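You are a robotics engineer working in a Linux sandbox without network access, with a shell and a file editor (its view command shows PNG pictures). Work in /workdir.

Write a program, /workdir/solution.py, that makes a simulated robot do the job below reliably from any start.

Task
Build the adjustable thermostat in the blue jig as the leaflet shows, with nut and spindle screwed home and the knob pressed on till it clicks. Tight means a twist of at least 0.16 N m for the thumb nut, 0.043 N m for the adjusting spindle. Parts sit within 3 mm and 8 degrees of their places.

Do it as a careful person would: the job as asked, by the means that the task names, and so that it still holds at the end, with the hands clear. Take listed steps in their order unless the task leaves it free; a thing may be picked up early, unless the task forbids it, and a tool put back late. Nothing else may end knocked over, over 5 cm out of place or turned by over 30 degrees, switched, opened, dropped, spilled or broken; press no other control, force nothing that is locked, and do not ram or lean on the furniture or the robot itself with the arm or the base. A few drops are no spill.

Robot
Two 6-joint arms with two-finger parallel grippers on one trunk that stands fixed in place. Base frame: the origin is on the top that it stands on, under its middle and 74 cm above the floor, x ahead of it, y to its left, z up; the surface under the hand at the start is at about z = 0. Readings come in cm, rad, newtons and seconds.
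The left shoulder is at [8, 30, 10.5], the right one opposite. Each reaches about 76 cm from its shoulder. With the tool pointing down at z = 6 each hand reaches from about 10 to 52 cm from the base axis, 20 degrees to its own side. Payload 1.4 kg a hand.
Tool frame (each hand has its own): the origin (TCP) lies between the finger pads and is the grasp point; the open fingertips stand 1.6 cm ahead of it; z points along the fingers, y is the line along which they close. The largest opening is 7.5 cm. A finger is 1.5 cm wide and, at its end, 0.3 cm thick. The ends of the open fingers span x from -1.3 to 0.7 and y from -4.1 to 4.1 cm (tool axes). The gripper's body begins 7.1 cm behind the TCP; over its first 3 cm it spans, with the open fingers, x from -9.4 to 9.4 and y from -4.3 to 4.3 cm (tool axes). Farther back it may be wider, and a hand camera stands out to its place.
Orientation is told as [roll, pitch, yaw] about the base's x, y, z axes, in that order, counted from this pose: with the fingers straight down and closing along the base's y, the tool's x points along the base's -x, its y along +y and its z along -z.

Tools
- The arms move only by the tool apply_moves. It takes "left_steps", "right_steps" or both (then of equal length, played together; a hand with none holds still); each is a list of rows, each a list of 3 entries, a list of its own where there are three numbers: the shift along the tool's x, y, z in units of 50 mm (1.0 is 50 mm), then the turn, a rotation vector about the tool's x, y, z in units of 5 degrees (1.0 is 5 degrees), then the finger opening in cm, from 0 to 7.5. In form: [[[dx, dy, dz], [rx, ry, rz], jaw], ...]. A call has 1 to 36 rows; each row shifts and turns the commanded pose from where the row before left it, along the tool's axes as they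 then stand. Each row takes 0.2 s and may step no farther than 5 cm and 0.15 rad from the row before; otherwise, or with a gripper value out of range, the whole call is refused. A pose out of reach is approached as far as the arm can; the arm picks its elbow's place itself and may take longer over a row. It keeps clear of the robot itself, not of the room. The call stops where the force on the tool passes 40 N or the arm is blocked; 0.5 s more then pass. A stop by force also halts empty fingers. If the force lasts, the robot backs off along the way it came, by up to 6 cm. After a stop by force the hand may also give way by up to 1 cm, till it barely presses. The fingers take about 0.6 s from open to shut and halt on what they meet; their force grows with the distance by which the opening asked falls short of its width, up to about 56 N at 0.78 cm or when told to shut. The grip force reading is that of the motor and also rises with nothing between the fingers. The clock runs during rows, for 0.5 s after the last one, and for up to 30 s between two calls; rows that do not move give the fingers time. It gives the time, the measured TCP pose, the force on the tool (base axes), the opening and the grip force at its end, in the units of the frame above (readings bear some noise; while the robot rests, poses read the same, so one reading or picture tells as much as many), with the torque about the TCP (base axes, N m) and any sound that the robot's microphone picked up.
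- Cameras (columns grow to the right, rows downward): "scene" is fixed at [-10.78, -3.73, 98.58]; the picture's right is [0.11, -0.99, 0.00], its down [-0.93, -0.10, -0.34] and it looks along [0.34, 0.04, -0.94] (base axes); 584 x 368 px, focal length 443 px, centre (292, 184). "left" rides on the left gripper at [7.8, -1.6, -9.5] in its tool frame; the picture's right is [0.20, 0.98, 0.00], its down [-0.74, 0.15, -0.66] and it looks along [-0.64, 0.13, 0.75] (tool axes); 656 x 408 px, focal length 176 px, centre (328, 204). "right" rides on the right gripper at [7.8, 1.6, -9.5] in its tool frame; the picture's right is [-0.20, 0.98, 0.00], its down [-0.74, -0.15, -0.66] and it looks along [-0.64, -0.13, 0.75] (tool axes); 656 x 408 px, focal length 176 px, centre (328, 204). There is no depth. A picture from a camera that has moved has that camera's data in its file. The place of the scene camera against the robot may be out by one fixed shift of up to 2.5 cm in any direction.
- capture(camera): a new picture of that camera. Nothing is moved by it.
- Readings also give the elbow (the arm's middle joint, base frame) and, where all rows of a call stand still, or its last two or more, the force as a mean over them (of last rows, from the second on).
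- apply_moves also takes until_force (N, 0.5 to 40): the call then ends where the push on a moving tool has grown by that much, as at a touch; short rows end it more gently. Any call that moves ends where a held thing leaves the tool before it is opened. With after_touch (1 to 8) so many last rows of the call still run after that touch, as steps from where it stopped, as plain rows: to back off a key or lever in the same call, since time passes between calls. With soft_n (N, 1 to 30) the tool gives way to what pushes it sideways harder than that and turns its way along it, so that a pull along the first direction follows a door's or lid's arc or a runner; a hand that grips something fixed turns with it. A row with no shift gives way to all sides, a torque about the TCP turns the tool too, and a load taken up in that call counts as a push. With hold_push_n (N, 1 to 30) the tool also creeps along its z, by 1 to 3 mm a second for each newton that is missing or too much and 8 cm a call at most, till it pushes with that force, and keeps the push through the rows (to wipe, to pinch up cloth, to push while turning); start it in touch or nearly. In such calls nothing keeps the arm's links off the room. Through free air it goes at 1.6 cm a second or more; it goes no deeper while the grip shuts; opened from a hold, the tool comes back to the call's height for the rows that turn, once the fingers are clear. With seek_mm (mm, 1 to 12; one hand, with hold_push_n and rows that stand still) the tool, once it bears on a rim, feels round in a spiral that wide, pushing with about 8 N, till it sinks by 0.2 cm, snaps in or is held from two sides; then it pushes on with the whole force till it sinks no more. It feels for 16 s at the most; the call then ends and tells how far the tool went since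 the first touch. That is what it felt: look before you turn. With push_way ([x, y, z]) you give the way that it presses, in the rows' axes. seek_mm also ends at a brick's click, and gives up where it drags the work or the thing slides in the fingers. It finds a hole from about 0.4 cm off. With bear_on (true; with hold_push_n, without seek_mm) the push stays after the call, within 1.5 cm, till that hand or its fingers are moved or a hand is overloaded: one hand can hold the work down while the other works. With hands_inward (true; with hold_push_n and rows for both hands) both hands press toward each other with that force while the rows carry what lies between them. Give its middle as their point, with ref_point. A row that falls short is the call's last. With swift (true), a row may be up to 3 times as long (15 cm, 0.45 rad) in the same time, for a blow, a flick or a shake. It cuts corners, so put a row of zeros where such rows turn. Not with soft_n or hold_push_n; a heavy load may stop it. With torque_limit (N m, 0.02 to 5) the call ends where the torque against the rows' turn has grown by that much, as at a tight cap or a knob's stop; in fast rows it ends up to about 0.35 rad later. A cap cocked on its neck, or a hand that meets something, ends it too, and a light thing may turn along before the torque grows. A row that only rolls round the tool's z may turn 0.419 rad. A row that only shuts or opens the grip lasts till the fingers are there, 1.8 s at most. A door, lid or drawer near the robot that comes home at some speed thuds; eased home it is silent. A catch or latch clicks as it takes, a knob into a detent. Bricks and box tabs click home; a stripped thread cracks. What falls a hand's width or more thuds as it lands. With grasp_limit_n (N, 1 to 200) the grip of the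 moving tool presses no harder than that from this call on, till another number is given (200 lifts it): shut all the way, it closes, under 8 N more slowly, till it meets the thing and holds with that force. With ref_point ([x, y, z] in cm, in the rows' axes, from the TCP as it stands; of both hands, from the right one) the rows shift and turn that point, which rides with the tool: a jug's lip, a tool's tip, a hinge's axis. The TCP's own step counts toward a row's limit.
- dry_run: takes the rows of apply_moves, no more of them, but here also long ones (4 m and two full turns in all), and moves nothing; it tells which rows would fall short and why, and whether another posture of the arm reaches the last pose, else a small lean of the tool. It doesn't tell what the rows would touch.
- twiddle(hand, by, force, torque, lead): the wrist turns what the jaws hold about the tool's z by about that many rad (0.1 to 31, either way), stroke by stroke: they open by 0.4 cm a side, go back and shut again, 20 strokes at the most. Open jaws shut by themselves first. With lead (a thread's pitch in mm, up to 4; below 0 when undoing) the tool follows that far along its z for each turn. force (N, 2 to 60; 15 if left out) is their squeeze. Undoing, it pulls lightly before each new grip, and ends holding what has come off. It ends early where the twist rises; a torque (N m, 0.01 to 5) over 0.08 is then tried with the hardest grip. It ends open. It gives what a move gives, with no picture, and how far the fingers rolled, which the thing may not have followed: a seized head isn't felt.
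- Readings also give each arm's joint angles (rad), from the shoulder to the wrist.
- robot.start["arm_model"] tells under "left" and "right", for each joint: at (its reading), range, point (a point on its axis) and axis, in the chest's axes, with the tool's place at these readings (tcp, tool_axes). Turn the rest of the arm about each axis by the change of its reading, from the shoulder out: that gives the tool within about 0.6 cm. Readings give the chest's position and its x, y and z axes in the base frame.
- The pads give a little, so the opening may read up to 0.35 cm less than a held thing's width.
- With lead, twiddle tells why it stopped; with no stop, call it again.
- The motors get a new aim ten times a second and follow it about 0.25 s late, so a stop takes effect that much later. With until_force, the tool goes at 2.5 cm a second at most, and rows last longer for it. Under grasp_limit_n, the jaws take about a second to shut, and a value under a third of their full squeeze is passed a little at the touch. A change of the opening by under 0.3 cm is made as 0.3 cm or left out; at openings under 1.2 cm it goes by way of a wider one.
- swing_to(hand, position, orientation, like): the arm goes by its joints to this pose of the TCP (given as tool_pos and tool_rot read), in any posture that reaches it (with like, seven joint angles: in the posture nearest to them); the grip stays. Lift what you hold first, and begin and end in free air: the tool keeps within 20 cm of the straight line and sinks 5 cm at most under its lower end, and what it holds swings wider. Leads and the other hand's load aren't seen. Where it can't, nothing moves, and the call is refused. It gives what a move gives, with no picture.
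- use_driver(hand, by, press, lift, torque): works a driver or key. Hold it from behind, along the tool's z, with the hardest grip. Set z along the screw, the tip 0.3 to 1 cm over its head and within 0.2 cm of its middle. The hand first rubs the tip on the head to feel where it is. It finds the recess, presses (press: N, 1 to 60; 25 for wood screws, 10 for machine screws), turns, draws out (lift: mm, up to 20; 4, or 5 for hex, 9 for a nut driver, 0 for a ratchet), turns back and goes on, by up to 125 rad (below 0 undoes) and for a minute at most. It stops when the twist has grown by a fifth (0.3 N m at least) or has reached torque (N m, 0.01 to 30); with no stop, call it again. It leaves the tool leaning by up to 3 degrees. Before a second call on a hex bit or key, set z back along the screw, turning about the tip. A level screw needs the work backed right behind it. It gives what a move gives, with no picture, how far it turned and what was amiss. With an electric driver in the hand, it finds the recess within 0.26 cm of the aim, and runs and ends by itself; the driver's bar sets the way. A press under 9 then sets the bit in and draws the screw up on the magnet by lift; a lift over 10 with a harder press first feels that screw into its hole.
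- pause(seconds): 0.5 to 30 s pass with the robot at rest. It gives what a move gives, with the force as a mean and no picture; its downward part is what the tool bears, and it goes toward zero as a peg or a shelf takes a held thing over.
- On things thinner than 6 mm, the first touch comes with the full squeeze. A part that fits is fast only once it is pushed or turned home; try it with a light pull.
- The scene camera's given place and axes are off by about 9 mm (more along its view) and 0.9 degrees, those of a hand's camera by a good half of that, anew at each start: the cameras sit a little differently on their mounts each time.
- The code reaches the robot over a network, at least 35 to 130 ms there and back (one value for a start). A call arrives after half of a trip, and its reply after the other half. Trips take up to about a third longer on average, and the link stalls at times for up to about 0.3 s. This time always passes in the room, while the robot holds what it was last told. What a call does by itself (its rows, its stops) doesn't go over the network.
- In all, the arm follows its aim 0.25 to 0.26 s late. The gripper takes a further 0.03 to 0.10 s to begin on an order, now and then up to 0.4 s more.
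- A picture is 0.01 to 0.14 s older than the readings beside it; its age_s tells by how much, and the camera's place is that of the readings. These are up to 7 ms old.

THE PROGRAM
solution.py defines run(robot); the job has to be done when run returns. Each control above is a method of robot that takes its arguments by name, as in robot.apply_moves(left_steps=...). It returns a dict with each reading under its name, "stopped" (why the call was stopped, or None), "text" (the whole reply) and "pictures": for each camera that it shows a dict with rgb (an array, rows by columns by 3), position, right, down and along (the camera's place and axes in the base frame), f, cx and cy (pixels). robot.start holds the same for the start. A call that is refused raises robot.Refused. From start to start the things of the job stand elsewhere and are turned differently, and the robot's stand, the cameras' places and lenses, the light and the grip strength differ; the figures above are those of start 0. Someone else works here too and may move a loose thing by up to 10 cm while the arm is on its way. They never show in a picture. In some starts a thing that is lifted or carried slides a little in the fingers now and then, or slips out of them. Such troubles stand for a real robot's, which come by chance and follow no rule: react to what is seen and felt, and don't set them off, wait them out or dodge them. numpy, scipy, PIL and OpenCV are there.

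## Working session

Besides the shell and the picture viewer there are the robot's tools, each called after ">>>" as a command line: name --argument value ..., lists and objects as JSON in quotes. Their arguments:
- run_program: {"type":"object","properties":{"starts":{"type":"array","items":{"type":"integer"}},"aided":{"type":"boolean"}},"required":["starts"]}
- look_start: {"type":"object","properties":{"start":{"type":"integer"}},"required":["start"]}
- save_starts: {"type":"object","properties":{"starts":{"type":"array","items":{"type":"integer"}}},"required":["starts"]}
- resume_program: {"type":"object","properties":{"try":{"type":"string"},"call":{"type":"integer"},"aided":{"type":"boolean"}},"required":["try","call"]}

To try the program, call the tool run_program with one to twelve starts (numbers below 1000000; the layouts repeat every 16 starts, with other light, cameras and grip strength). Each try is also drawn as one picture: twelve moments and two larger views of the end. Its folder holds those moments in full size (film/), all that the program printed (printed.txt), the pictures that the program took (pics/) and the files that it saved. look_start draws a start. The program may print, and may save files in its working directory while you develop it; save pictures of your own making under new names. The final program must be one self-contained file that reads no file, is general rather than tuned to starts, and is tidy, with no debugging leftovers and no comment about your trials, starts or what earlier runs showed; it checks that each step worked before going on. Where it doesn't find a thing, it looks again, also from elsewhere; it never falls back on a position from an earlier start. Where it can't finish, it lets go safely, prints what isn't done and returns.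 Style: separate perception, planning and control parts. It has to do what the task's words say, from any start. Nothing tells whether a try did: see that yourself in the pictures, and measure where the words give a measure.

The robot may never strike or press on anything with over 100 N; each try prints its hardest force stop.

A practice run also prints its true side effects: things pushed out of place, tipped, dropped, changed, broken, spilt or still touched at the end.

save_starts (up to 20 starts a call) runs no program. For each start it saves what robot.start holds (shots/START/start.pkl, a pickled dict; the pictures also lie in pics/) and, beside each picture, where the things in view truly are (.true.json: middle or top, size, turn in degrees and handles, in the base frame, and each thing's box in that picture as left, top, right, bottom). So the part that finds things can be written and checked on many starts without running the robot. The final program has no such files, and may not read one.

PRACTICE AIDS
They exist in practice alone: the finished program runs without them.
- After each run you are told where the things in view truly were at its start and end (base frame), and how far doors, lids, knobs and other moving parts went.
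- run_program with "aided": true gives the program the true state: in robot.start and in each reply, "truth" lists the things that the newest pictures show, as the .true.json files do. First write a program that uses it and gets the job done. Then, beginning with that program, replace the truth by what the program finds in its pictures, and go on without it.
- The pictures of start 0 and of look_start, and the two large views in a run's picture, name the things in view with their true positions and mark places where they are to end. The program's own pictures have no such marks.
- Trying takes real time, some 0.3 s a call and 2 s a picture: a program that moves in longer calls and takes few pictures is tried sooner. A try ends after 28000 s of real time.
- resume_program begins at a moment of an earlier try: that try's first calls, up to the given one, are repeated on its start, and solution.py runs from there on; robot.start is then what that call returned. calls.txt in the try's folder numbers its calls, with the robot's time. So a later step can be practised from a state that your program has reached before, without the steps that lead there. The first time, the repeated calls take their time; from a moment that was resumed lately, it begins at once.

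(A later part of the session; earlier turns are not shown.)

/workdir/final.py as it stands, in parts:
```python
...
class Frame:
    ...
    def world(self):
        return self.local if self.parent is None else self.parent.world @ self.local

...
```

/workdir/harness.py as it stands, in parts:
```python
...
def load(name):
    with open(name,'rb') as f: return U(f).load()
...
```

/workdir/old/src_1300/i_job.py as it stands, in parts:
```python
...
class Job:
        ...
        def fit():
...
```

```bash
cd /workdir && cat harness.py | cut -c1-220; grep -h "PICKED b[ri][am]\|PICKED copper" runs/039_*/printed.txt runs/039_*/log*.txt 2>/dev/null | cut -c1-200 | head -50; ls runs/039_start49 | head -30
```

```text
"""Development only: logging, overlays, checkpoints."""
import sys,os,pickle,time,json,glob,traceback
sys.path[:0]=['/workdir/src','/workdir']
import i_job
from i_job import *
np.set_printoptions(precision=2,suppress=True,linewidth=200)
T0=time.time()
class Proxy:
    def __init__(s,robot,calls=0): s.__dict__.update(robot=robot,calls=calls,start=robot.start,Refused=robot.Refused,truth={},last=robot.start); s.note(robot.start)
    def note(s,r):
        tr=r.get('truth') or []
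        if isinstance(tr,dict): tr=tr.get('things',[])
        s.now=tr
        for t in tr:
            k=(t['name'],)+(tuple(np.round(t['centre'][:2])) if 'spacer' in t['name'] else ()); s.truth[k]=t
    def __getattr__(s,name):
        f=getattr(s.robot,name)
        def g(**k):
            s.calls+=1; r=f(**k); s.note(r)
            if 'time' in r: s.last=r
            if name not in('capture','dry_run'):
                if r.get('stopped') or any(w in r['text'].lower() for w in ('short','click','crack','thud','sound','hear')):
                    log('TEXT',name,r.get('stopped'),[l for l in r['text'].split('\n') if l and not l.startswith(('left_','right_','chest','time'))],[k for k in r if k not in s.start and k!='truth'])
            return r
        return g
ROBOT=[None]; LOG=[None]
def log(*a,loud=False):
    if LOG[0] is None: LOG[0]=open('log.txt','w')
    r=ROBOT[0]; line=f"[{r.calls if r else 0} {time.time()-T0:.0f}s] "+' '.join(f'{x:.2f}' if isinstance(x,float) else str(x) for x in a)
    print(line,file=LOG[0],flush=True)
    if loud: print(line)
SH={**{k:v for k,v in SHAPES.items()},'f0':FINGERS[0],'f1':FINGERS[1]}; SHID={id(v):k for k,v in SH.items()}
class P(pickle.Pickler):
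    def persistent_id(s,o):
        if isinstance(o,Proxy): return 'robot'
        if isinstance(o,Shape): return SHID.get(id(o))
class U(pickle.Unpickler):
    def persistent_load(s,k): return ROBOT[0] if k=='robot' else SH[k]
def save(name,o):
    with open(name,'wb') as f: P(f).dump(o)
def load(name):
    with open(name,'rb') as f: return U(f).load()
def overlay(c,focus=None,s=3,half=(75,60),dots=True):
    cs=c if isinstance(c,list) else [c]
    v=cs[0].view; im=cv2.resize(v.rgb[:,:,::-1].astype('u1'),None,fx=s,fy=s,interpolation=cv2.INTER_CUBIC)
    for c in cs if dots else []:
      for p,o,k,cl,u in zip(c.pixels,c.offsets,c.contrast,c.clear,c.usable):
        if not u: continue
        col=(0,255,0) if (abs(o)<.8 and k>9) else (0,0,255)
        if not cl: col=(255,255,0) if col[1] else (255,0,255)
        cv2.circle(im,tuple(int(x) for x in ((p+.5)*s*16-8)),9,col,-1,cv2.LINE_AA,4)
    if focus is not None:
        x,y=np.clip(v.project(focus)[0],half,v.size-half).astype(int); im=im[(y-half[1])*s:(y+half[1])*s,(x-half[0])*s:(x+half[0])*s]
    return np.ascontiguousarray(im[::-1,::-1])
FOCUS=[None]; N=[0]
def safely(hook,*a,**k):
    try: hook(*a,**k)
    except Exception: log('HOOKERROR',traceback.format_exc()[-300:])
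def wrap_method(cls,name,after=None,before=None):
    f=getattr(cls,name)
    def g(self,*a,**k):
        if before: safely(before,self,*a,**k)
        t=time.time(); r=f(self,*a,**k)
        if after: safely(after,self,r,time.time()-t,*a,**k)
        return r
    setattr(cls,name,g)
def sig(b,f): return np.sqrt(np.diag(b.of(f)))*[10,10,10,1e3,1e3,1e3]
MM=np.array([10,10,10,1e3,1e3,1e3])
def V(t): return '['+' '.join(f'{x:.1f}' for x in t[:3])+'|'+' '.join(f'{x:.0f}' for x in t[3:])+']'
def after_fit(s,fit,dt,views,*a,**k):
    N[0]+=1; p=FOCUS[0] if FOCUS[0] in s.parts else None; os.makedirs('dbg',exist_ok=True)
    ims=[overlay(cs,p.middle,4) if p else overlay(cs,None,2) for v in views for cs in [[c for c in fit.contours if c.view is v]]]
    im=np.hstack(ims); cv2.putText(im,f'{N[0]} {p.name if p else ""}',(4,16),0,.6,(0,255,255),1); cv2.imwrite(f'dbg/{N[0]:04d}.jpg',im,[1,88])
    txt=' '.join(f'{b.name[:5]}={fit.match(b,faint=b is p):.2f}/{fit.seen(b,faint=b is p):.0f}' for b in ([p,s.fixtures['jig']] if p else list(s.fixtures.values())) if fit.seen(b,faint=True))
    hands=' '.join(a.side[0]+V(fit.moved[a.hand]*MM) for a in s.rig.arms if a.hand in fit.moved)
    if p and p in [a.load for a in s.rig.arms]: txt+=' '+truth_miss(p,s)
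    log(f'  look{N[0]}',txt,hands,*(['part',V(twist_between(CFG['was'],p.local)*MM),'sig',V(sig(s.belief,p))] if p else []))
    JOB[0] and watch_stack(JOB[0])
JOB=[None]; LASTT={}
def watch_stack(job):
    for p in job.stack:
        if p.name=='spacer': continue
        for t in ROBOT[0].now:
            if NAMES.get(t['name'])==p.name:
                now=np.r_[t['centre'],0 if p.name in ROUND else t['yaw'],t['tilt']]; old=LASTT.setdefault(p.name,now)
                if (np.abs(now-old)>[.15,.15,.15,1.5,1.5]).any(): log('MOVED',p.name,old,'->',now); LASTT[p.name]=now
def before_fit(s,views,*a,**k):
    once=CFG.pop('once',None); CFG['was']=FOCUS[0] and FOCUS[0].local
    if CFG.get('keep') or once:
        os.makedirs('dbg',exist_ok=True)
        for v in views: v.__dict__.pop('tints',None); v.__dict__.pop('ridges',None)
        save(f'dbg/{N[0]+1:04d}{once or ""}.pkl',(s,views,FOCUS[0]))
CFG={}
def instrument():
    wrap_method(Scene,'fit',after_fit,before_fit)
    wrap_method(Scene,'fit_fingers',lambda s,r,dt,arm:log('fingers',arm.side,arm.gap,r,arm.camera.local[:3,3],sig(s.belief,arm.camera).round(1)))
    st={}
    wrap_method(Arm,'settle',lambda s,r,dt,frame,goal,tol,*a:log('  settle',r,ROBOT[0].calls-st['n'],V(st['m']),'->',V(miss_of(frame,goal)*MM)),lambda s,frame,goal,*a:st.update(n=ROBOT[0].calls,m=miss_of(frame,goal)*MM))
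    wrap_method(Arm,'shut',lambda s,r,dt,f:log('shut',s.gap,ROBOT[0].last[s.side+'_grasp_force']))
    wrap_method(Planner,'route',lambda s,r,dt,arm,goal,*a,**k:log('route',arm.side,len(r or ''),f'{dt:.1f}s',arm.hand_pose(goal)[:3,3].round(1)))
    wrap_method(Planner,'viewpoint',lambda s,r,dt,arm,target,*a,**k:log('viewpoint',arm.side,f'{dt:.1f}s',target.mean(0),None if r is None else (arm.hand_pose(r[-1])@arm.camera.local)[:3,3]-target.mean(0)))
    def tr(s,r,dt,part,*a,**k):
        r,direct=r; start=part.world
        log('transfer',part.name,start[:3,3],f'{dt:.1f}s',st.pop('asked',0),st.pop('no',0),*([None] if r is None else ['direct' if direct else f'RELAY {r.goal[:3,3]} tilt {np.degrees(tilt_of(r.goal)):.0f}',r.merit,r.arm.
    wrap_method(Planner,'move_for',tr)
    wrap_method(Arm,'objection',lambda s,r,dt,p:r and len(p)!=12 and log('objection',len(p),r[:230]))
    def pl(s,r,dt,step,**k):
        if not CFG.get('pulses'): return
        I=lambda v:' '.join(f'{x*1e3:5.1f}' for x in v); l=ROBOT[0].last
        log('      pulse',I(step),'|',I(s.q-st['q']),'| dz',I(s.dead_zone[(step>0).astype(int),np.arange(6)]/DEAD_ZONE/1e3),l[s.side+'_ft_force'])
    wrap_method(Arm,'_pulse',pl,lambda s,step:st.update(q=s.q.copy()))
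    wrap_method(Job,'pick',lambda s,r,dt,part,way:log('PICKED',part.name,way.arm.side,way.arm.gap,near_truth(part)),lambda s,part,*a,**k:FOCUS.__setitem__(0,part))
    def rl(s,r,dt,part,views,fit,*a):
        if r is not fit: log('RELOCATE',part.name,len(views),f'{fit.match(part,faint=True):.2f} -> {r.match(part,faint=True):.2f}/{r.seen(part,faint=True)}',V(twist_between(st['rl'],part.local)*MM),truth_miss(part,s))
    wrap_method(Scene,'relocate',rl,lambda s,part,*a:st.update(rl=part.local))
    def me(s,fit,dt,part,where,views):
        FOCUS[0]=part; st['me']=f'{fit.match(part,faint=True):.2f}/{fit.seen(part,faint=True)}x{len(views)}'; st['mv']=views
        cv2.imwrite(f'dbg/{N[0]:04d}m.jpg',np.hstack([overlay(c,part.middle,4,(50,50)) for c in fit.contours]),[1,88])
    wrap_method(Scene,'measure',me)
    def ex(s,r,dt,part,*a):
        step=next(x for x in STEPS[len(s.stack)::-1] if x.name==part.name)
        log('EXAMINE',part.name,st['me'],f'{r:.2f}',V(twist_between(s.on_guide(step,step.seat),part.world)*MM),f'tilt {np.degrees(tilt_of(inverse(s.foot)@part.world)):.1f}',near_truth(part))
        for v in st['mv']: v.__dict__.pop('tints',None); v.__dict__.pop('ridges',None)
        save(f'dbg/{N[0]:04d}exam.pkl',(s.scene,st['mv'],part))
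    wrap_method(Job,'examine',ex)
    wrap_method(Job,'straighten',lambda s,r,dt,p,step:log('STRAIGHT',near_truth(p)),lambda s,p,step:log('PINCH',near_truth(p)))
    wrap_method(Planner,'pinch',lambda s,r,dt,p,w:log('pinchway',f'{dt:.1f}s',*([None] if r is None else [r.merit,r.arm.side,(w@r.hold)[:3,2],(w@r.hold)[:3,0]])))
    wrap_method(Job,'lower',lambda s,r,dt,arm,step,*a:log('LOWER',step.name,r,f'{s.height_of(arm.load)-step.release:.2f}'))
    wrap_method(Planner,'way_out',lambda s,r,dt,arm:log('WAYOUT',arm.side,r is not None,arm.hand.place))
    def idn(s,r,dt,stills,name,*a):
        if a[2]: keep_stills(f'fallen_{ROBOT[0].calls}_{name}.pkl',s,stills,name,a[0],r[0])
        log('IDENT',name,len(stills),f'{dt:.1f}s',[f'{g.score:.2f}' for g in st['g'][:3]],len(r[1]),*([r[0].place,f'{np.degrees(yaw_of(r[0].world)):.0f}/{np.degrees(tilt_of(r[0].world)):.0f}',near_truth(r[0],True)] if r[
    wrap_method(Scene,'identify',idn)
    import g_scene; gp=g_scene.guess_part
    def gp2(*a): st['g']=gp(*a); return st['g']
    g_scene.guess_part=gp2
    def fs(s,r,dt,views,*a):
        log('SCENERY',r,f'{dt:.1f}s',{n:f.place[:2] for n,f in s.fixtures.items()},[(l.place[:2],int(np.degrees(yaw_of(l.world)))) for l in s.leaflets])
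    wrap_method(Scene,'find_scenery',fs,lambda s,views,*a:save('scenery.pkl',(s,views)))
    def ns(s,r,dt,stills):
        out=[]
        for x in stills:
            x=copy.copy(x); x.__dict__.pop('tints'); x.__dict__.pop('untold'); out.append(x)
        save('stills.pkl',(s,out,ROBOT[0].truth))
    wrap_method(Scene,'note_strangers',ns)
    wrap_method(Job,'fit_part',None,lambda s,step:JOB.__setitem__(0,s))
    wrap_method(Job,'wind',lambda s,r,dt,arm,th,c,stride:log('WIND',r,stride,f'h {s.height_of(s.stack[-1]):.2f}',st.pop('tw'),near_truth(s.stack[-1])),lambda *a:st.update(tw=[]))
    wrap_method(Arm,'trace',lambda s,r,dt,c:st.get('tw',[]).append(r))
    wrap_method(Arm,'push',lambda s,r,dt,p,f,q:log('PUSH',f,ROBOT[0].last[s.side+'_ft_force'],s.load.place,near_truth(s.load)))
    def co(s,r,dt,step):
        log('DONE',step.name,near_truth(s.stack[-1]),near_truth(s.stack[0])); checkpoint(s,len(s.stack))
    wrap_method(Job,'carry_out',co)
    wrap_method(Job,'take_stock',lambda s,r,dt:checkpoint(s,0))
    def fh(s):
        if sys.exc_info()[1] and sys.exc_info()[1] is not st.get('exc'):
            st['exc']=sys.exc_info()[1]; log('RECOVER',sys.exc_info()[1],near_truth(FOCUS[0]) if FOCUS[0] else ''); checkpoint(s,f'r{ROBOT[0].calls}')
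    wrap_method(Job,'free_hands',None,fh)
    wrap_method(Job,'check_load',None,lambda *a:CFG.update(once='load'))
    def al(arm,hand):
        r=al0(arm,hand); q=arm.posture(hand)[0]
        if JOB[0]: print(f'{JOB[0].planner._arm_room(arm,q[None],[PARKED])[0]:.2f}',int(r),*q.round(3),file=open('allowed.txt','a'))
        return r
    al0=Planner._is_allowed; Planner._is_allowed=staticmethod(al)
    wrap_method(Arm,'may_take',lambda s,r,dt,q:st.update(asked=st.get('asked',0)+1,no=st.get('no',0)+(not r)))
def keep_stills(path,s,stills,name,area,part):
    out=[]
    for x in stills:
        x=copy.copy(x); x.__dict__.pop('tints'); x.__dict__.pop('untold'); out.append(x)
    save(path,(s,out,ROBOT[0].truth,name,area,part))
def truth_miss(part,scene):
    ts=[t for t in ROBOT[0].now if NAMES.get(t['name'])==part.name]
    if not ts: return ''
    t=min(ts,key=lambda t:np.linalg.norm(part.middle-t['centre'])); d=t['centre']-part.middle
    return 'HELD[%.0f %.0f %.0f|%.0f/%.0f y%.0f]'%(*d*10,t['tilt'],np.degrees(tilt_of(part.world)),0 if part.name in ROUND else wrap(t['yaw']+90-np.degrees(yaw_of(inverse(scene.fixtures['jig'].world)@part.world)),90))
def near_truth(part,all=False):
    r=ROBOT[0]; ts=[t for t in (r.truth.values() if all else r.now) if NAMES.get(t['name'])==part.name]
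    if not ts: return 'unseen'
    t=min(ts,key=lambda t:np.linalg.norm(part.middle-t['centre'])); return f"T{t['centre']} {t['yaw']:.0f}/{t['tilt']:.0f} z{t['foot_top_z']}"
NAMES={'thermostat bracket':'bracket','bimetal strip':'bimetal','ceramic push pin':'pin','ceramic spacer':'spacer','copper contact blade':'copper','brass contact blade':'brass','steel bridge':'bridge','washer':'washer','
def truth_pose(t):
    n=NAMES[t['name']]; c=np.array(t['centre'],float); y=np.radians(t['yaw'])
    if n=='spindle' and t['tilt']>45: return pose([c[0],c[1],.9],y)@pose(rotation=[0,-np.pi/2,0])@pose([0,0,-2.34])
    return pose([c[0],c[1],1.4 if n=='brass' and t['foot_top_z'][0]>.5 else t['foot_top_z'][0]],y)@pose([-SHAPES[n].middle[0],0,0])
def start(robot,**cfg):
    CFG.update(cfg); instrument(); ROBOT[0]=Proxy(robot); return ROBOT[0]
def checkpoint(job,name):
    save(f'ck_{name}.pkl',(job,ROBOT[0].calls,ROBOT[0].truth)); log('CHECKPOINT',name,'call',ROBOT[0].calls)
def resume(path):
    job,ROBOT[0].__dict__['calls'],ROBOT[0].__dict__['truth']=load(path); return job
def add_truth_parts(job,truth):
    jig=job.scene.fixtures['jig']; p=jig.place
    true=np.array([27.5 if p[0]>25 else 22.5,np.round((p[1]-1)/5)*5+1,0]); fix=jig.world@inverse(pose(true,-np.pi/2))
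    for t in truth.values():
        if t['name'] in NAMES:
            part=job.scene.add_part(NAMES[t['name']],fix@truth_pose(t))
    return fix
def tell(r,side):
    log('REPLY',{k.replace(side+'_',''):v for k,v in r.items() if (k.startswith(side) and 'elbow' not in k) or k in('stopped','time','sound')})
    log('TEXT',' / '.join(l for l in r['text'].split('\n') if not l.startswith(('left_','right_','chest','time')))[:900])
def truths(job,*names):
    r=ROBOT[0]; log('TRUTH',[(NAMES[t['name']],t['centre'],t['yaw'],t['tilt'],t['foot_top_z']) for t in r.now if NAMES.get(t['name']) in names])
[370 369s] PICKED bracket right 1.14 T[16.3, 1.1, 4.9] -24/1 z[2.8, 7.0]
[799 483s] PICKED bimetal left 1.74 T[26.2, 20.9, 4.9] -89/2 z[4.4, 5.3]
[1560 898s] PICKED copper left 1.74 T[30.9, 22.0, 4.8] -89/2 z[4.5, 5.0]
[2065 1142s] PICKED brass left 1.74 T[34.2, 20.8, 4.3] -90/1 z[4.1, 4.6]
[372 349s] PICKED bracket left 1.12 T[12.1, 0.4, 4.7] 0/1 z[2.6, 6.8]
[824 484s] PICKED bimetal left 1.75 T[20.4, 25.8, 4.7] -89/0 z[4.4, 5.1]
[1481 926s] PICKED copper left 1.78 T[25.0, 25.7, 4.7] -85/2 z[4.4, 5.0]
[2010 1175s] PICKED brass left 1.75 T[30.5, 25.8, 4.4] -93/2 z[4.2, 4.7]
[306 350s] PICKED bracket right 0.45 T[41.4, -24.5, 4.7] -58/1 z[2.6, 6.8]
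[1255 632s] PICKED bimetal left 1.75 T[20.9, 25.6, 5.0] -89/3 z[4.6, 5.5]
[2199 1077s] PICKED copper left 1.75 T[24.4, 26.8, 4.7] -87/2 z[4.4, 5.0]
[2791 1341s] PICKED brass left 1.75 T[28.1, 26.5, 4.2] -90/1 z[4.0, 4.5]
[889 534s] PICKED bracket left 0.62 T[9.9, 12.5, 5.2] 87/1 z[3.0, 7.3]
[1470 676s] PICKED bimetal left 1.74 T[20.6, 31.0, 4.6] -90/2 z[4.2, 5.1]
[2709 1287s] PICKED copper left 1.77 T[24.5, 30.0, 4.6] -92/2 z[4.3, 4.8]
[3272 1546s] PICKED brass left 1.74 T[29.1, 30.7, 4.5] -100/2 z[4.2, 4.7]
[272 315s] PICKED bracket right 1.13 T[43.4, -3.6, 4.2] -87/1 z[2.1, 6.3]
[766 455s] PICKED bimetal left 1.74 T[25.3, 20.6, 4.9] -92/2 z[4.5, 5.4]
[1623 886s] PICKED copper left 1.74 T[29.8, 21.0, 4.6] -90/1 z[4.4, 4.9]
[2110 1126s] PICKED brass left 1.74 T[34.3, 21.0, 4.3] -92/1 z[4.1, 4.6]
[261 290s] PICKED bracket right 1.15 T[41.8, -8.8, 4.2] -62/1 z[2.1, 6.3]
[706 425s] PICKED bimetal left 1.18 T[25.3, 20.9, 4.6] -91/2 z[4.2, 5.1]
[1529 875s] PICKED copper left 1.76 T[29.2, 20.5, 4.5] -95/1 z[4.2, 4.8]
[2004 1112s] PICKED brass left 1.73 T[34.1, 20.7, 4.4] -90/1 z[4.1, 4.7]
[383 374s] PICKED bracket left 1.15 T[11.8, 6.0, 4.9] -4/1 z[2.8, 7.0]
[926 533s] PICKED bimetal left 1.74 T[19.4, 20.5, 4.7] -85/2 z[4.2, 5.1]
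[2141 1613s] PICKED copper left 1.74 T[23.1, 19.9, 4.5] -91/1 z[4.2, 4.7]
[2692 1844s] PICKED brass left 1.74 T[28.6, 21.5, 4.2] -89/1 z[4.0, 4.5]
[537 397s] PICKED bracket right 0.44 T[38.7, -15.7, 4.6] 106/1 z[2.5, 6.7]
[996 541s] PICKED bimetal left 1.74 T[19.3, 25.5, 4.6] -89/2 z[4.2, 5.0]
[1834 992s] PICKED copper left 1.76 T[24.4, 25.4, 4.4] -92/1 z[4.2, 4.7]
[2388 1235s] PICKED brass left 1.74 T[29.1, 25.8, 4.6] -90/2 z[4.3, 4.9]
[314 431s] PICKED bracket left 1.16 T[1.9, 10.1, 4.9] 148/1 z[2.8, 7.0]
[825 577s] PICKED bimetal left 1.72 T[19.6, 35.9, 4.7] -82/2 z[4.2, 5.2]
[1678 1092s] PICKED copper left 1.76 T[25.1, 35.0, 4.8] -94/2 z[4.5, 5.1]
[2230 1390s] PICKED brass left 1.72 T[28.7, 36.0, 4.2] -88/1 z[3.9, 4.4]
[379 349s] PICKED bracket left 1.12 T[18.9, -7.9, 4.3] 37/0 z[2.3, 6.4]
[857 487s] PICKED bimetal left 1.76 T[25.3, 20.9, 4.8] -91/2 z[4.3, 5.2]
[1696 963s] PICKED copper left 1.76 T[29.0, 21.0, 4.7] -90/1 z[4.4, 4.9]
[2232 1241s] PICKED brass left 1.74 T[33.4, 21.1, 4.4] -94/1 z[4.1, 4.6]
[278 283s] PICKED bracket right 0.62 T[35.8, -8.4, 4.4] 36/0 z[2.3, 6.5]
[773 421s] PICKED bimetal left 1.76 T[24.1, 15.9, 4.7] -88/1 z[4.3, 5.1]
[1565 883s] PICKED copper left 1.76 T[28.9, 16.3, 4.6] -86/1 z[4.3, 4.8]
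[2126 1172s] PICKED brass left 1.76 T[33.9, 16.3, 4.2] -93/1 z[3.9, 4.4]
[355 371s] PICKED bracket left 1.15 T[13.9, 14.2, 4.8] -23/2 z[2.6, 7.0]
[743 485s] PICKED bimetal left 1.76 T[19.2, 24.2, 4.8] -88/17 z[3.6, 6.0]
[1591 976s] PICKED copper left 1.74 T[22.8, 26.5, 4.6] -87/2 z[4.3, 4.8]
[2134 1221s] PICKED brass left 1.74 T[29.1, 25.8, 4.6] -90/1 z[4.3, 4.9]
allowed.txt
calls.txt
ck_0.pkl
ck_1.pkl
ck_10.pkl
ck_11.pkl
ck_12.pkl
ck_13.pkl
ck_14.pkl
ck_15.pkl
ck_2.pkl
ck_3.pkl
ck_4.pkl
ck_5.pkl
ck_6.pkl
ck_7.pkl
ck_8.pkl
ck_9.pkl
dbg
film.png
log.txt
printed.txt
scenery.pkl
solution.py
stills.pkl
```

```bash
cd /workdir && grep -h "Trying again\|Setting\|Stopped" runs/041_*/printed.txt | sed 's/[0-9.]* *//' | sort | uniq -c | sort -rn
```

```text
      6 Trying again to thread the tube on: the tube does not go onto the bracket.
      4 Trying again to fit the brass: the brass has slid too far up between the fingers.
      3 Trying again to fit the tube: the tube does not go onto the bracket.
      2 Trying again to fit the spindle: the spindle is not where it was.
      2 Trying again to fit the bimetal: the fingers missed the bimetal.
      1 Trying again to fit the washer: the right arm was stopped: stopped in row 1 (right hand): the held thing left the tool; the commanded pose is now the measured one.
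      1 Trying again to fit the tube: the tube is not where it was.
      1 Trying again to fit the spacer: the spacer is not where it was.
      1 Trying again to fit the bimetal: the left arm was stopped: stopped in row 5 (left hand): the held thing left the tool; the commanded pose is now the measured one.
      1 Stopped, as the washer is nowhere to be seen. Not done: washer, nut, spindle, ring, knob.
```

```bash
cd /workdir && grep -n "def overreach" -A8 src/f_arm.py; grep -c "slid too far" runs/041_*/printed.txt | grep -v ":0"; cat > t70.py <<'E'
from harness import *
import glob
for d in sorted(glob.glob('runs/039_*')+glob.glob('runs/043_*')):
    job,calls,truth=load(d+'/ck_0.pkl'); z={p.name:p.world[2,3] for p in job.scene.parts}
    s=d[5:]; seen=set()
    for f in sorted(glob.glob(d+'/dbg/*load.pkl')):
        try: sc,views,part=load(f)
        except Exception as e: continue
        if part is not None and part.name in BLADES:
            arm=next((a for a in sc.rig.arms if a.load is part),None)
            if arm is None: continue
            o0=arm.overreach
            sc.fit(views,True)
            s+=f' | {part.name[:3]} z{z[part.name]:.2f} over {o0:.2f}>{arm.overreach:.2f}'
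    print(s,flush=True)
E
timeout 550 ./py t70.py
```

```text
124:    def overreach(self):
125-        """How far the fingertips reach below the foot of the load."""
126-        back = inverse(self.load.world)
127-        return -min(carry(back @ finger.world, finger.shape.pieces[0].corners)[:, 2].min() for finger in self.fingers)
128-
129-    def solids_at(self, hand):
130-        """The hand's solids and its load, were the hand at this pose."""
131-        riders = [*self.fingers, *self.body] + [self.load] * bool(self.load)
132-        return [Frame(hand @ rider.local, None, rider.shape) for rider in riders]
runs/041_start63/printed.txt:1
runs/041_start66/printed.txt:2
runs/041_start71/printed.txt:1
039_start49 | bim z1.57 over 0.26>0.26 | cop z1.53 over 0.32>0.31 | bra z1.45 over 0.32>0.29
039_start50 | bim z1.54 over 0.23>0.21 | cop z1.51 over 0.27>0.23 | bra z1.47 over 0.34>0.23
039_start51 | bim z1.47 over -0.07>-0.08 | cop z1.55 over 0.26>0.24 | bra z1.53 over 0.32>0.31
039_start52 | bim z1.54 over 0.28>0.28 | cop z1.48 over 0.31>0.28 | bra z1.48 over 0.29>0.31
039_start53 | bim z1.47 over 0.08>0.09 | cop z1.50 over 0.27>0.26 | bra z1.51 over 0.34>0.34
039_start54 | bim z1.49 over 0.29>0.25 | cop z1.45 over 0.27>0.26 | bra z1.47 over 0.33>0.30
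039_start55 | bim z1.55 over -0.05>-0.06 | cop z1.51 over -0.06>-0.06 | bra z1.53 over 0.26>0.25
039_start56 | bim z1.42 over -0.04>-0.04 | cop z1.41 over 0.26>0.26 | bra z1.52 over 0.30>0.29
039_start57 | bim z1.47 over 0.22>0.21 | cop z1.48 over 0.14>0.13 | bra z1.43 over 0.36>0.34
039_start58 | bim z1.58 over 0.22>0.21 | cop z1.51 over 0.32>0.35 | bra z1.49 over 0.32>0.28
039_start59 | bim z1.49 over 0.16>0.16 | cop z1.44 over 0.22>0.18 | cop z1.44 over 0.19>0.19 | bra z1.41 over 0.35>0.33 | bra z1.41 over 0.31>0.31
039_start60 | bim z1.97 over 0.45>0.44 | cop z1.49 over 0.31>0.30 | bra z1.49 over 0.35>0.36
043_start69 | bim z1.54 over -0.06>-0.07 | cop z1.51 over 0.27>0.36 | cop z1.51 over 0.34>0.37
043_start71 | bim z1.59 over -0.01>-0.01 | cop z1.55 over -0.10>-0.10
```

```bash
cd /workdir && sed -n 140,370p src/h_plan.py
```

```text
        """Each point's distance from the table and the things, up to a limit."""
        flat = points.reshape(-1, 3)
        beside, above = at_cells(self.scene.to_strangers, flat), flat[:, 2] - STRANGER_HEIGHT
        gaps = np.minimum(np.minimum(flat[:, 2], within), np.hypot(beside, np.maximum(above, 0)) - 0.5)
        tree = cKDTree(flat, balanced_tree=False, compact_nodes=False)
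        for thing in things:
            near = tree.query_ball_point(thing.middle, thing.shape.radius + within)
            if near:
                gaps[near] = np.minimum(gaps[near], thing.shape.distance(carry(inverse(thing.world), flat[near]), within))
        return gaps.reshape(points.shape[:-1])

    def _arm_room(self, arm, postures, company=None):
        """The room around the arm's links, with the other arm as it is or in each posture of `company`."""
        balls, other = arm.balls(postures), self.scene.rig.other(arm)
        hand, links = slice(len(HAND_BALLS) + 1), slice(len(HAND_BALLS), OWN_BASE.start)

        def apart(first, first_radii, second, second_radii):
            distance = np.linalg.norm(first[..., :, None, :] - second[..., None, :, :], axis=-1)
            return (distance - first_radii[:, None] - second_radii).min((-1, -2))
        between = [apart(balls, BALL_RADII + ARM_MARGIN, other.balls(q), BALL_RADII) for q in company or [other.q]]
        return np.min([(self._gaps(balls[..., links, :], self.scene.leaflets, 8.0) - BALL_RADII[links]).min(-1),
                       (np.linalg.norm(balls[..., :2], axis=-1) - BALL_RADII).min(-1) - 4.0,
                       apart(balls[..., hand, :], BALL_RADII[hand], balls[..., OWN_BASE, :], BALL_RADII[OWN_BASE]),
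                       *between], axis=0)

    def _things(self, but=None):
        held = [arm.load for arm in self.scene.rig.arms]
        return [thing for thing in self.scene.things + self.scene.leaflets if but not in thing.chain() and thing not in held]

    def room(self, arm, postures):
        """The room around the arm, its hand and its load in each posture."""
        points = hand_points(np.ceil(arm.gap * 2) / 2)[::2]
        if arm.load:
            points = np.vstack([points, carry(arm.load.local, arm.load.shape.edges[::12, :3])])
        gaps = self._gaps(carry_all(arm.hand_pose(postures), points), self._things(), 2 * ROUTE_MARGIN)
        return np.minimum(gaps.min(-1), self._arm_room(arm, postures))

    def _hand_room(self, hand, width, things):
        """The room around a hand at work, shut and open; parts of it that are far from the tips need more."""
        gaps = (round(width, 1), round(width + SPARE_GAP, 1))
        points = np.vstack([hand_points(gap) for gap in gaps])
        outer = clearances(self._gaps(carry(hand, points), things, 2.0), points).min()
        near = [carry(inverse(hand) @ thing.world, thing.shape.edges[::2, :3]) for thing in things
                if np.linalg.norm(thing.middle - hand[:3, 3]) < thing.shape.radius + 7]
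        return min(outer, *(finger_room(np.vstack(near), gap) for gap in gaps)) if near else outer

    # ---- grips ----

    @staticmethod
    def _is_allowed(arm, hand):
        """Whether the robot lets the hand work there, with some play towards the arm's own foot."""
        nearer = pose(0.8 * unit((arm.foot.place - hand[:3, 3]) * [1, 1, 0]) - 0.4 * UP) @ hand
        return arm.may_take(arm.posture(nearer)[0])

    def _best_stance(self, arm, grip, part, places, rise):
        hands, things, best = places @ grip.hand, self._things(part), None
        postures, margins = arm.posture(np.array([hands, raised(hands, rise)]))
        steep = hands[:, 2, 2] < hands[:, 2, 2].min() + 0.015
        usable = np.flatnonzero((margins.min(0) > 0.045) & steep)
        if not len(usable):
            return None
        room = self._arm_room(arm, postures, [PARKED]).min(0)
        ease = np.minimum(margins.min(0), 0.3) - 0.04 * np.abs(postures[0, :, 5]) + 0.08 * np.minimum(room - 4.0, 0)
        ease -= self.whim * self.random.random(len(ease))
        for k in sorted(usable, key=lambda k: -ease[k]):
            if room[k] < -2.5 or (best and ease[k] + 0.8 < best[0] + 0.02):
                continue
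            touching, hovering = (self._hand_room(raised(hands[k], lift), grip.width, things) for lift in (0.0, 0.5))
            sights = carry(places[k], part.shape.edges[::8, :3])
            seen = in_sight(things, carry(hands[k], arm.camera.local[:3, 3]) - 3.0 * UP, sights).mean()
            merit = ease[k] + 1.5 * min(touching, 0.2) + min(hovering, 0.5) - 1.5 * (1 - seen)
            if touching > -0.11 and hovering > 0.12 and (best is None or merit > best[0]):
                if room[k] > 5.5 or self._is_allowed(arm, hands[k]):
                    best = (merit, places[k])
        return best

    def _stance(self, arm, grip, part, where, rise):
        """The best spin of the part at this pose to work at with this grip, as (merit, pose), or None."""
        key = (arm.side, grip.hand.tobytes(), where.tobytes())
        if key not in self.stances:
            self.stances[key] = self._best_stance(arm, grip, part, where @ spins_of(part.name), rise)
        return self.stances[key]

    def _transfer(self, part, start, goal, rise, purpose="fit"):
        """The best way to take the part from its start to the goal in one grip, or None."""
        grips, best = grips_between(part.name, levelling(start), levelling(goal), purpose), None
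        for grip, arm in itertools.product(grips, self.scene.rig.arms):
            if best and 2.2 - grip.flaw < best.merit:
                break
            pick = self._stance(arm, grip, part, start, 2.0)
            place = pick and self._stance(arm, grip, part, goal, rise)
            if place and (best is None or pick[0] + place[0] - grip.flaw > best.merit):
                spin = inverse(start) @ pick[1]
                best = Transfer(pick[0] + place[0] - grip.flaw, arm, spin @ grip.hand, grip.width, place[1] @ inverse(spin))
        return best

    def free_spots(self, part, rest, near):
        """Poses of the part on the open table, resting like this, roughly in the order of their distance from a point."""
        rest = pose(-carry(rest, part.shape.middle) * [1, 1, 0]) @ rest
        taken = footprint([*self._things(part), self.scene.trunk]) | (self.scene.to_strangers < 3)
        cells = CELLS[~grown(taken, part.shape.radius + 2.5) & (CELLS[..., 0] > 10) & (CELLS[..., 0] < 45)]
        order = np.argsort(np.linalg.norm(cells - near[:2], axis=1) * self.random.uniform(1, 4, len(cells)))
        return (pose((*cell, 0), self.random.uniform(-np.pi, np.pi)) @ rest for cell in cells[order[:40]])

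    def _righting(self, part, start, near):
        """A transfer to the table that leaves the part nearer to upright once it has toppled, or None."""
        for rest, end_tilt in releases_for(part.name):
            if end_tilt < tilt_of(start) - 0.7 and grips_between(part.name, levelling(start), levelling(rest), "shift"):
                options = (self._transfer(part, start, spot, 2.0, "shift") for spot in self.free_spots(part, rest, near))
                options = list(itertools.islice(filter(None, options), 3))
                if options:
                    return max(options, key=lambda way: way.merit)
        return None

    def move_for(self, part, goal, rise):
        """The next transfer that brings the part on towards the goal, or None, and whether it ends there.

        If one grip will not do, the part is first righted, or shifted to a spot from which it goes on."""
        self.stances, near, options = {}, (2 * goal[:3, 3] + part.place) / 3, []
        attitude = attitude_of(part.name, part.world)
        tumbled = attitude in TUMBLES.get(part.name, [])
        way = self._transfer(part, part.world, goal, rise)
        if way:
            return way, True
        way = self._righting(part, part.world, near) if tumbled else None
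        if way:
            return way, False
        for spot in self.free_spots(part, stencil(part.name, attitude).rest, near):
            first = self._transfer(part, part.world, spot, 2.0, "shift")
            second = first and (self._transfer(part, spot, goal, rise) or tumbled and self._righting(part, spot, near))
            if second:
                options.append((first.merit + 2 * second.merit, first))
            if len(options) > 2:
                break
        return max(options, key=lambda option: option[0])[1] if options else None, False

    def pinch(self, part, where):
        """The best hold that brings a part in line with this pose by shutting on it, or None."""
        self.stances = {}
        return self._transfer(part, where, where, 4.0, "straighten")

    def stroke(self, hand):
        """The arm that can best roll round this upright hand's axis, and the hand's turns in a clockwise stroke."""
        options = []
        for arm in self.scene.rig.arms:
            outward = hand[:2, 3] - arm.foot.place[:2]
            angles = yaw_of(hand @ pose(rotation=TOOL_DOWN)) - np.arctan2(*outward[::-1]) + np.linspace(-1.9, 1.9, 17)
            turns = np.array([pose(rotation=angle) for angle in angles])
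            margins = arm.posture(np.array([hand @ turns, raised(hand @ turns, 1.0)]))[1].min(0)
            options.append((np.minimum(margins, 0.3).sum() - 10 * (margins.min() < 0.04), arm, turns))
        return max(options, key=lambda option: option[0])[1:]

    # ---- viewpoints ----

    def viewpoint(self, arm, sights, distances, elevations, merit=None, company=()):
        """A route to a posture from which the arm's camera sees these points well, or None.

        `company` are poses that the other hand is going to take meanwhile."""
        count, uniform, target, other = 12000, self.random.uniform, sights.mean(0), self.scene.rig.other(arm)
        azimuth, elevation = uniform(-np.pi, np.pi, count), uniform(*elevations, count)
        towards = np.c_[np.cos(elevation) * np.cos(azimuth), np.cos(elevation) * np.sin(azimuth), np.sin(elevation)]
        eyes = target + towards * uniform(*distances, count)[:, None]
        leans = Rotation.from_rotvec(self.random.normal(0, 0.45, (count, 3)) * [1, 1, 0]).as_matrix()
        cameras = np.tile(np.eye(4), (count, 1, 1))
        cameras[:, :3, :3] = leans @ turns_about(UP, uniform(-np.pi, np.pi, count)) @ TOOL_DOWN @ arm.camera.local[:3, :3]
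        cameras[:, :3, 3] = eyes
        x, y, depth = np.einsum("na,nab->bn", target - eyes, cameras[:, :3, :3])
        hands = cameras @ inverse(arm.camera.local)
        postures, margins = arm.posture(hands)
        in_front = (hands[:, 0, 3] > 2.0) & (np.abs(postures[:, 0]) < 1.9)
        framed = (np.abs(x) < 1.2 * depth) & (np.abs(y) < 0.75 * depth)
        past_hand = (y < -0.4 * depth) | (np.abs(x) > (0.75 + 0.04 * arm.gap) * depth + 0.55 * y)
        usable = np.flatnonzero(in_front & framed & past_hand & (margins > 0.06))
        worth = -0.05 * np.linalg.norm(eyes - target, axis=1) - 0.03 * depth - 0.08 * np.abs(postures - arm.q).max(1)
        worth = worth + (merit(towards) if merit else 0)
        theirs = [other.q] + [other.posture(hand)[0] for hand in company]
        usable = usable[self._arm_room(arm, postures[usable], theirs) > ROUTE_MARGIN]
        usable = usable[np.argsort(-worth[usable])[:400]]
        usable = usable[self.room(arm, postures[usable]) > ROUTE_MARGIN][:60] if len(usable) else usable
        standing = self._things() + [self.scene.trunk, *other.links, other.foot]
        moments = [standing + other.solids_at(hand) for hand in company or [other.hand.world]]
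        for k in usable:
            local, own = carry(inverse(cameras[k]), sights), arm.solids_at(hands[k])
            shown = (np.abs(local[:, :2]) < [1.6, 1.0] * local[:, 2:]).all(1) & in_sight(own, eyes[k], sights)
            worth[k] += 3.0 * np.mean([shown & in_sight(solids, eyes[k], sights) for solids in moments])
        for k in usable[np.argsort(-worth[usable])[:8]]:
            if "no clear posture" not in arm.objection(postures[k:k + 1]):
                route = self.route(arm, postures[k], 15)
                if route:
                    return route
        return None

    # ---- routes ----

    def _is_clear(self, arm, stations, margin):
        postures = np.vstack([np.linspace(a, b, int(np.abs(b - a) @ LEVERS / 2.0) + 2) for a, b in zip(stations, stations[1:])])
        tips = arm.hand_pose(postures)[:, :3, 3]
        room, needed = self.room(arm, postures), margin
        for end in (0, -1):
            spare = min(0.7 * room[end], room[end] - 0.1) - 0.3 * (ROUTE_MARGIN - margin)
            needed = np.minimum(needed, spare + 0.1 * margin * np.linalg.norm(tips - tips[end], axis=1))
        ease = arm.kinematics.margin(postures)
        if (room < needed).any() or ease.min() < min(ease[0], ease[-1], 0.03) - 0.01:
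            return False
        return not arm.objection(postures[np.linspace(1, len(postures) - 1, 24).astype(int)])

    def route(self, arm, goal, tries=150, margin=ROUTE_MARGIN):
        """Postures that lead the arm to the goal posture: straight, over the top, or by a random way."""
        start, back, limits = arm.q, -SHOULDER, arm.kinematics.range
        ways = [[start + back * lift] * (lift > 0) + [goal + back * sink] * (sink > 0)
                for lift, sink in itertools.product((0, 0.12, 0.25, 0.45), repeat=2)]
        ways.sort(key=lambda way: np.linalg.norm(np.diff([start, *way, goal], axis=0), axis=1).sum())
        for size in np.linspace(0.15, 0.7, tries):
            lift, sink = self.random.choice((0.1, 0.25), 2)
            between = (start + goal) / 2 + back * 0.4 + self.random.normal(0, size, 6)
            ways.append([start + back * lift, np.clip(between, limits[:, 0] + 0.15, limits[:, 1] - 0.15), goal + back * sink])
        for way in ways:
            route = [*(np.clip(q, limits[:, 0] + 0.05, limits[:, 1] - 0.05) for q in way), goal]
            if self._is_clear(arm, [start, *route], margin):
                return route
        return None

    def way_out(self, arm):
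        """A nearby posture with more room, which the arm reaches without coming nearer to anything; or None."""
        steps = self.random.normal(0, 0.07, (120, 1, 6)) * [1, 1, 1, 1.5, 1.5, 1]
        postures = arm.q + steps * np.array([0.0, 0.3, 0.65, 1.0])[:, None]
        room = np.minimum(self.room(arm, postures), 20 * arm.kinematics.margin(postures))
        for k in np.argsort(-room[:, -1])[:15]:
            if room[k].min() > room[k, 0] - 0.1 and not arm.objection(postures[k, 1:]):
                return postures[k, -1]
        return None
```

```bash
cd /workdir && grep -H "transfer bimetal\|transfer copper" runs/039_*/log.txt runs/043_*/log.txt | sed 's/runs.//; s/.log.txt//; s/\[[0-9]* [0-9]*s\]//' | cut -c1-200
```

```text
039_start49: transfer bimetal [26.45 22.88  1.46] 45.7s 358 0 direct 0.94 left contact [-0.53 -0.   -0.32] toolz [ 0.03  0.01 -1.  ] toolx [-0.    1.    0.01] [ 0.  1. -0.]
039_start49: transfer copper [31.16 22.34  1.46] 35.1s 241 0 direct 0.71 left contact [ 1.05  0.   -0.18] toolz [ 0.01 -0.26 -0.97] toolx [-0.    0.97 -0.26] [-0.    0.97 -0.25]
039_start50: transfer bimetal [21.15 27.68  1.54] 54.0s 366 0 direct 0.98 left contact [-0.53 -0.   -0.32] toolz [ 0.02  0.   -1.  ] toolx [0. 1. 0.] [0.   1.   0.01]
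039_start50: transfer copper [25.71 25.93  1.46] 27.0s 142 0 direct 1.39 left contact [ 0.12 -0.   -0.3 ] toolz [ 0.02  0.   -1.  ] toolx [-0.08  1.    0.  ] [-0.  1. -0.]
039_start51: transfer bimetal [21.24 27.43  1.52] 46.4s 349 0 direct 0.61 left contact [-0.61  0.   -0.33] toolz [ 0.05  0.09 -0.99] toolx [-0.03  1.    0.09] [0.02 1.   0.09]
039_start51: transfer bimetal [21.23 27.38  1.46] 56.3s 416 0 direct 0.43 left contact [-0.33 -0.   -0.19] toolz [ 0.04 -0.01 -1.  ] toolx [-0.01  1.   -0.01] [ 0.02  1.   -0.  ]
039_start51: transfer copper [24.94 26.92  1.48] 39.2s 312 0 direct 0.94 left contact [ 0.67  0.   -0.3 ] toolz [ 0.02 -0.   -1.  ] toolx [-0.04  1.   -0.  ] [ 0.  1. -0.]
039_start52: transfer bimetal [20.49 32.6   1.54] 74.0s 524 0 direct 0.70 left contact [-0.42 -0.   -0.1 ] toolz [ 0.02 -0.5  -0.86] toolx [-0.02 -0.86  0.5 ] [-0.01 -0.86  0.5 ]
039_start52: transfer copper [24.68 30.41  1.47] 34.3s 238 0 direct 0.72 left contact [ 0.12  0.   -0.3 ] toolz [ 0.05 -0.   -1.  ] toolx [ 0.  1. -0.] [0. 1. 0.]
039_start52: transfer copper [24.81 30.42  1.5 ] 42.3s 315 0 direct 0.78 left contact [-0.21 -0.   -0.26] toolz [ 0.    0.26 -0.96] toolx [0.01 0.96 0.26] [0.01 0.97 0.26]
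039_start53: transfer bimetal [24.42 22.58  1.47] 62.6s 411 0 direct 0.61 left contact [-0.44 -0.   -0.17] toolz [-0.02 -0.09 -1.  ] toolx [ 0.04  1.   -0.09] [-0.01  1.   -0.09]
039_start53: transfer copper [28.89 21.36  1.47] 35.4s 237 0 direct 1.31 left contact [ 0.42 -0.   -0.3 ] toolz [ 0.01  0.   -1.  ] toolx [-0.01  1.    0.  ] [-0.    1.    0.01]
039_start54: transfer bimetal [24.51 22.64  1.48] 62.0s 377 0 direct 0.72 left contact [ 2.02 -0.   -0.32] toolz [ 0.05 -0.01 -1.  ] toolx [-0.01  1.   -0.01] [-0.01  1.    0.  ]
039_start54: transfer copper [28.36 20.86  1.44] 34.1s 214 0 direct 1.27 left contact [ 0.12  0.   -0.3 ] toolz [ 0.01 -0.   -1.  ] toolx [ 0.08  1.   -0.  ] [-0.01  1.    0.  ]
039_start55: transfer bimetal [19.73 22.33  1.54] 49.6s 405 0 direct 0.78 left contact [-0.53  0.   -0.19] toolz [ 0.   -0.01 -1.  ] toolx [-0.11  0.99 -0.01] [-0.01  1.   -0.  ]
039_start55: transfer copper [23.74 20.26  1.46] 20.6s 163 0 direct 0.54 left contact [ 0.42 -0.   -0.19] toolz [ 0.01  0.   -1.  ] toolx [0.01 1.   0.  ] [-0.01  1.   -0.  ]
039_start56: transfer bimetal [18.94 27.52  1.42] 47.7s 353 0 direct 0.43 left contact [-0.72  0.   -0.18] toolz [-0.02  0.18 -0.98] toolx [-0.05  0.98  0.18] [-0.01  0.99  0.17]
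039_start56: transfer copper [24.21 25.81  1.46] 26.4s 204 0 direct 1.38 left contact [ 0.12 -0.   -0.3 ] toolz [-0.  0. -1.] toolx [0.03 1.   0.  ] [0. 1. 0.]
039_start57: transfer bimetal [20.21 37.4   1.47] 69.6s 439 0 direct 0.89 left contact [-0.45 -0.   -0.13] toolz [ 0.04 -0.34 -0.94] toolx [ 0.11 -0.93  0.34] [-0.02 -0.94  0.33]
039_start57: transfer copper [26.25 34.95  1.45] 36.4s 213 0 direct 0.55 left contact [ 0.24 -0.   -0.24] toolz [-0.02 -0.34 -0.94] toolx [-0.08 -0.94  0.34] [-0.02 -0.94  0.34]
039_start58: transfer bimetal [25.03 22.63  1.58] 60.5s 409 0 direct 1.00 left contact [-0.53 -0.   -0.32] toolz [ 0.06 -0.   -1.  ] toolx [ 0.01  1.   -0.  ] [ 0.01  1.   -0.  ]
039_start58: transfer copper [28.51 21.01  1.46] 36.8s 240 0 direct 1.31 left contact [ 0.12 -0.   -0.3 ] toolz [ 0.08  0.01 -1.  ] toolx [0.01 1.   0.01] [ 0.    1.   -0.01]
039_start59: transfer bimetal [24.5  17.51  1.42] 64.2s 417 0 direct 0.79 left contact [-0.47  0.   -0.18] toolz [-0.01 -0.08 -1.  ] toolx [-0.    1.   -0.08] [ 0.01  1.   -0.09]
039_start59: transfer copper [29.29 16.21  1.44] 39.3s 245 0 direct 1.16 left contact [ 0.67  0.   -0.3 ] toolz [-0.01  0.   -1.  ] toolx [-0.06  1.    0.  ] [ 0.02  1.   -0.  ]
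039_start60: transfer bimetal [19.46 25.72  2.01] 45.3s 310 0 direct 1.39 left contact [-0.72 -0.   -0.33] toolz [ 0.02  0.23 -0.97] toolx [-0.02  0.97  0.23] [ 0.01  1.   -0.08]
039_start60: transfer copper [23.16 26.51  1.46] 39.9s 274 0 direct 1.13 left contact [ 0.67  0.   -0.3 ] toolz [ 0.02 -0.   -1.  ] toolx [-0.06  1.   -0.01] [ 0.01  1.   -0.  ]
043_start69: transfer bimetal [24.36 22.66  1.54] 50.7s 362 0 direct 0.69 left contact [-0.53  0.   -0.19] toolz [ 0.07 -0.   -1.  ] toolx [ 0.01  1.   -0.  ] [-0.01  1.   -0.01]
043_start69: transfer bimetal [24.87 22.62  1.54] 57.2s 425 0 direct 0.84 left contact [-0.08  0.   -0.19] toolz [ 0.   -0.01 -1.  ] toolx [-0.04  1.   -0.01] [-0.01  1.   -0.01]
043_start69: transfer copper [28.84 21.47  1.48] 29.9s 237 0 direct 1.28 left contact [ 0.42 -0.   -0.3 ] toolz [ 0.01 -0.   -1.  ] toolx [-0.  1. -0.] [-0.01  1.    0.  ]
043_start71: transfer bimetal [19.7  22.43  1.55] 46.8s 367 0 direct 0.91 left contact [-0.53 -0.   -0.19] toolz [ 0.03 -0.01 -1.  ] toolx [-0.11  0.99 -0.01] [-0.01  1.    0.  ]
043_start71: transfer copper [23.77 20.48  1.49] 22.9s 195 0 direct 0.55 left contact [ 0.42 -0.   -0.19] toolz [ 0.02  0.   -1.  ] toolx [0.01 1.   0.  ] [-0.02  1.   -0.  ]
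```

```bash
cd /workdir && sed -n '1,/^def draped/p' src/d_find.py | sed -n '1,60p' && grep -n "def grounded" -A4 src/*.py && grep -n "def heights_under" -A10 src/d_find.py && ./py - <<'E'
from harness import *
s,st,truth=load('runs/039_start49/stills.pkl')
for k,t in truth.items(): print(k,t['centre'],t['yaw'],t['foot_top_z'],t.get('size'))
E
```

```text
from c_fit import *
# =============================================================================
# Perception: finding things on the table
# =============================================================================

CELL = 0.5
CELLS = np.stack(np.meshgrid(np.arange(-6, 70, CELL), np.arange(-76, 76, CELL), indexing="ij"), -1)
SQUARE_ON = -np.pi / 2       # the yaw of something that faces the robot
FAR_EDGE = 54.0              # nothing farther ahead can be picked up


def at_level(places, level):
    return np.concatenate([places, np.broadcast_to(level, places.shape[:-1])[..., None]], -1)


def box_sum(layer, size):
    """For each cell, the sum over a box of this size around it."""
    cells = tuple(int(s / CELL) // 2 * 2 + 1 for s in size)
    return cv2.boxFilter(layer.astype(np.float32), -1, cells, normalize=False, borderType=cv2.BORDER_CONSTANT)


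def distances_to(mask):
    return cv2.distanceTransform((~mask).astype(np.uint8), cv2.DIST_L2, 5) * CELL


def grown(mask, by):
    return distances_to(mask) <= by


def around(point, radius):
    return np.linalg.norm(CELLS - point[:2], axis=-1) < radius


def at_cells(layer, points):
    """What the layer holds in the cells that these points lie over."""
    cells = np.clip(np.rint((points[..., :2] - CELLS[0, 0]) / CELL).astype(int), 0, np.array(layer.shape) - 1)
    return layer[cells[..., 0], cells[..., 1]]


def footprint(things):
    """The cells that the things stand on."""
    points, mask = at_level(CELLS, 0.1).reshape(-1, 3), np.zeros(CELLS.shape[:2], bool)
    for thing in things:
        mask |= thing.shape.distance(carry(inverse(thing.world), points), 0.1).reshape(mask.shape) < 0.1
    return mask


class Still(View):
    """A frozen view, made ready for searching; `scenery` is what is known to stand on the table."""
    COARSE = 4

    def __init__(self, view, scenery=()):
        self.__dict__.update(view.__dict__, tints=tint_maps(view.rgb, True))
        pixels = np.stack(np.meshgrid(*(np.arange(0, size, self.COARSE) + 1.5 for size in self.size)), -1)
        rays, kernel = self.rays(pixels.reshape(-1, 2)), np.ones((3, 3), np.uint8)
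        robot, known = (np.minimum(first_hits(solids, self.camera.place, rays)[0], 1e3).reshape(pixels.shape[:2])
                        for solids in (self.solids, scenery))
        self.ranges = np.where(cv2.erode(robot, kernel) < 1e3, -1.0, cv2.dilate(known, kernel))
        backed = cv2.resize(np.uint8(self.ranges < 1e3), self.size, interpolation=cv2.INTER_NEAREST)
        self.tints[..., LIGHT] += self.tints[..., DARK] // 4 * 3 * backed      # on a fixture, any grey stands out
src/d_find.py:188:def grounded(shape, where):
src/d_find.py-189-    """The pose, shifted up or down till the part touches the table."""
src/d_find.py-190-    return pose(-carry(where, shape.edges[:, :3])[:, 2].min() * UP) @ where
src/d_find.py-191-
src/d_find.py-192-
181:def heights_under(points, things):
182-    """How high the table or the things reach at these points, seen from above."""
183-    eye = np.r_[points[:, :2].mean(0), 1000.0]
184-    rays = unit(points - eye)
185-    return np.maximum(eye[2] + rays[:, 2] * first_hits(things, eye, rays)[0], 0.0)
186-
187-
188-def grounded(shape, where):
189-    """The pose, shifted up or down till the part touches the table."""
190-    return pose(-carry(where, shape.edges[:, :3])[:, 2].min() * UP) @ where
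191-
('thermostat bracket',) [16.3, 1.2, 2.1] -23.0 [0.0, 4.2] [7.4, 2.2, 4.2]
('bimetal strip',) [26.1, 21.0, 1.8] -90.0 [1.4, 2.1] [5.5, 1.8, 0.7]
('ceramic push pin',) [37.7, -7.9, 0.7] 139.0 [0.0, 1.3] [0.4, 0.4, 1.3]
('square ceramic tube',) [35.8, 18.3, 1.5] 12.0 [0.5, 2.6] [0.9, 0.9, 2.1]
('ceramic spacer', np.float64(30.0), np.float64(-19.0)) [30.4, -18.6, 1.9] -62.0 [1.6, 2.2] [2.2, 2.2, 0.6]
('copper contact blade',) [30.9, 22.1, 1.6] -90.0 [1.4, 1.8] [6.5, 1.8, 0.4]
('ceramic spacer', np.float64(26.0), np.float64(-19.0)) [25.5, -19.0, 2.7] -90.0 [2.4, 3.0] [2.2, 2.2, 0.6]
('brass contact blade',) [34.2, 20.8, 1.4] -90.0 [1.1, 1.6] [7.4, 1.8, 0.4]
('ceramic spacer', np.float64(26.0), np.float64(-23.0)) [25.5, -23.4, 2.7] -90.0 [2.4, 3.0] [2.2, 2.2, 0.6]
('steel bridge',) [38.6, 21.0, 1.8] -90.0 [1.4, 2.1] [7.0, 1.8, 0.7]
('washer',) [35.6, -16.9, 1.7] -106.0 [1.6, 1.8] [1.4, 1.4, 0.2]
('red stop ring',) [30.3, -23.4, 2.6] -90.0 [2.4, 2.8] [2.4, 2.4, 0.4]
('thumb nut',) [43.2, 4.9, 0.6] 73.0 [0.0, 1.2] [2.4, 2.4, 1.2]
('adjusting spindle',) [32.9, -32.9, 0.9] 58.0 [0.0, 1.8] [1.8, 1.8, 4.7]
('black knob',) [42.4, -31.6, 0.9] 43.0 [0.0, 1.7] [2.6, 2.6, 1.7]
('stiff-lead thermostat',) [31.4, -41.1, 4.7] -77.0 [0.0, 9.4] [3.0, 1.8, 9.4]
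('thermostat leaflet',) [62.5, -3.9, 13.3] -90.0 [0.0, 26.5] [42.0, 19.3, 26.5]
```

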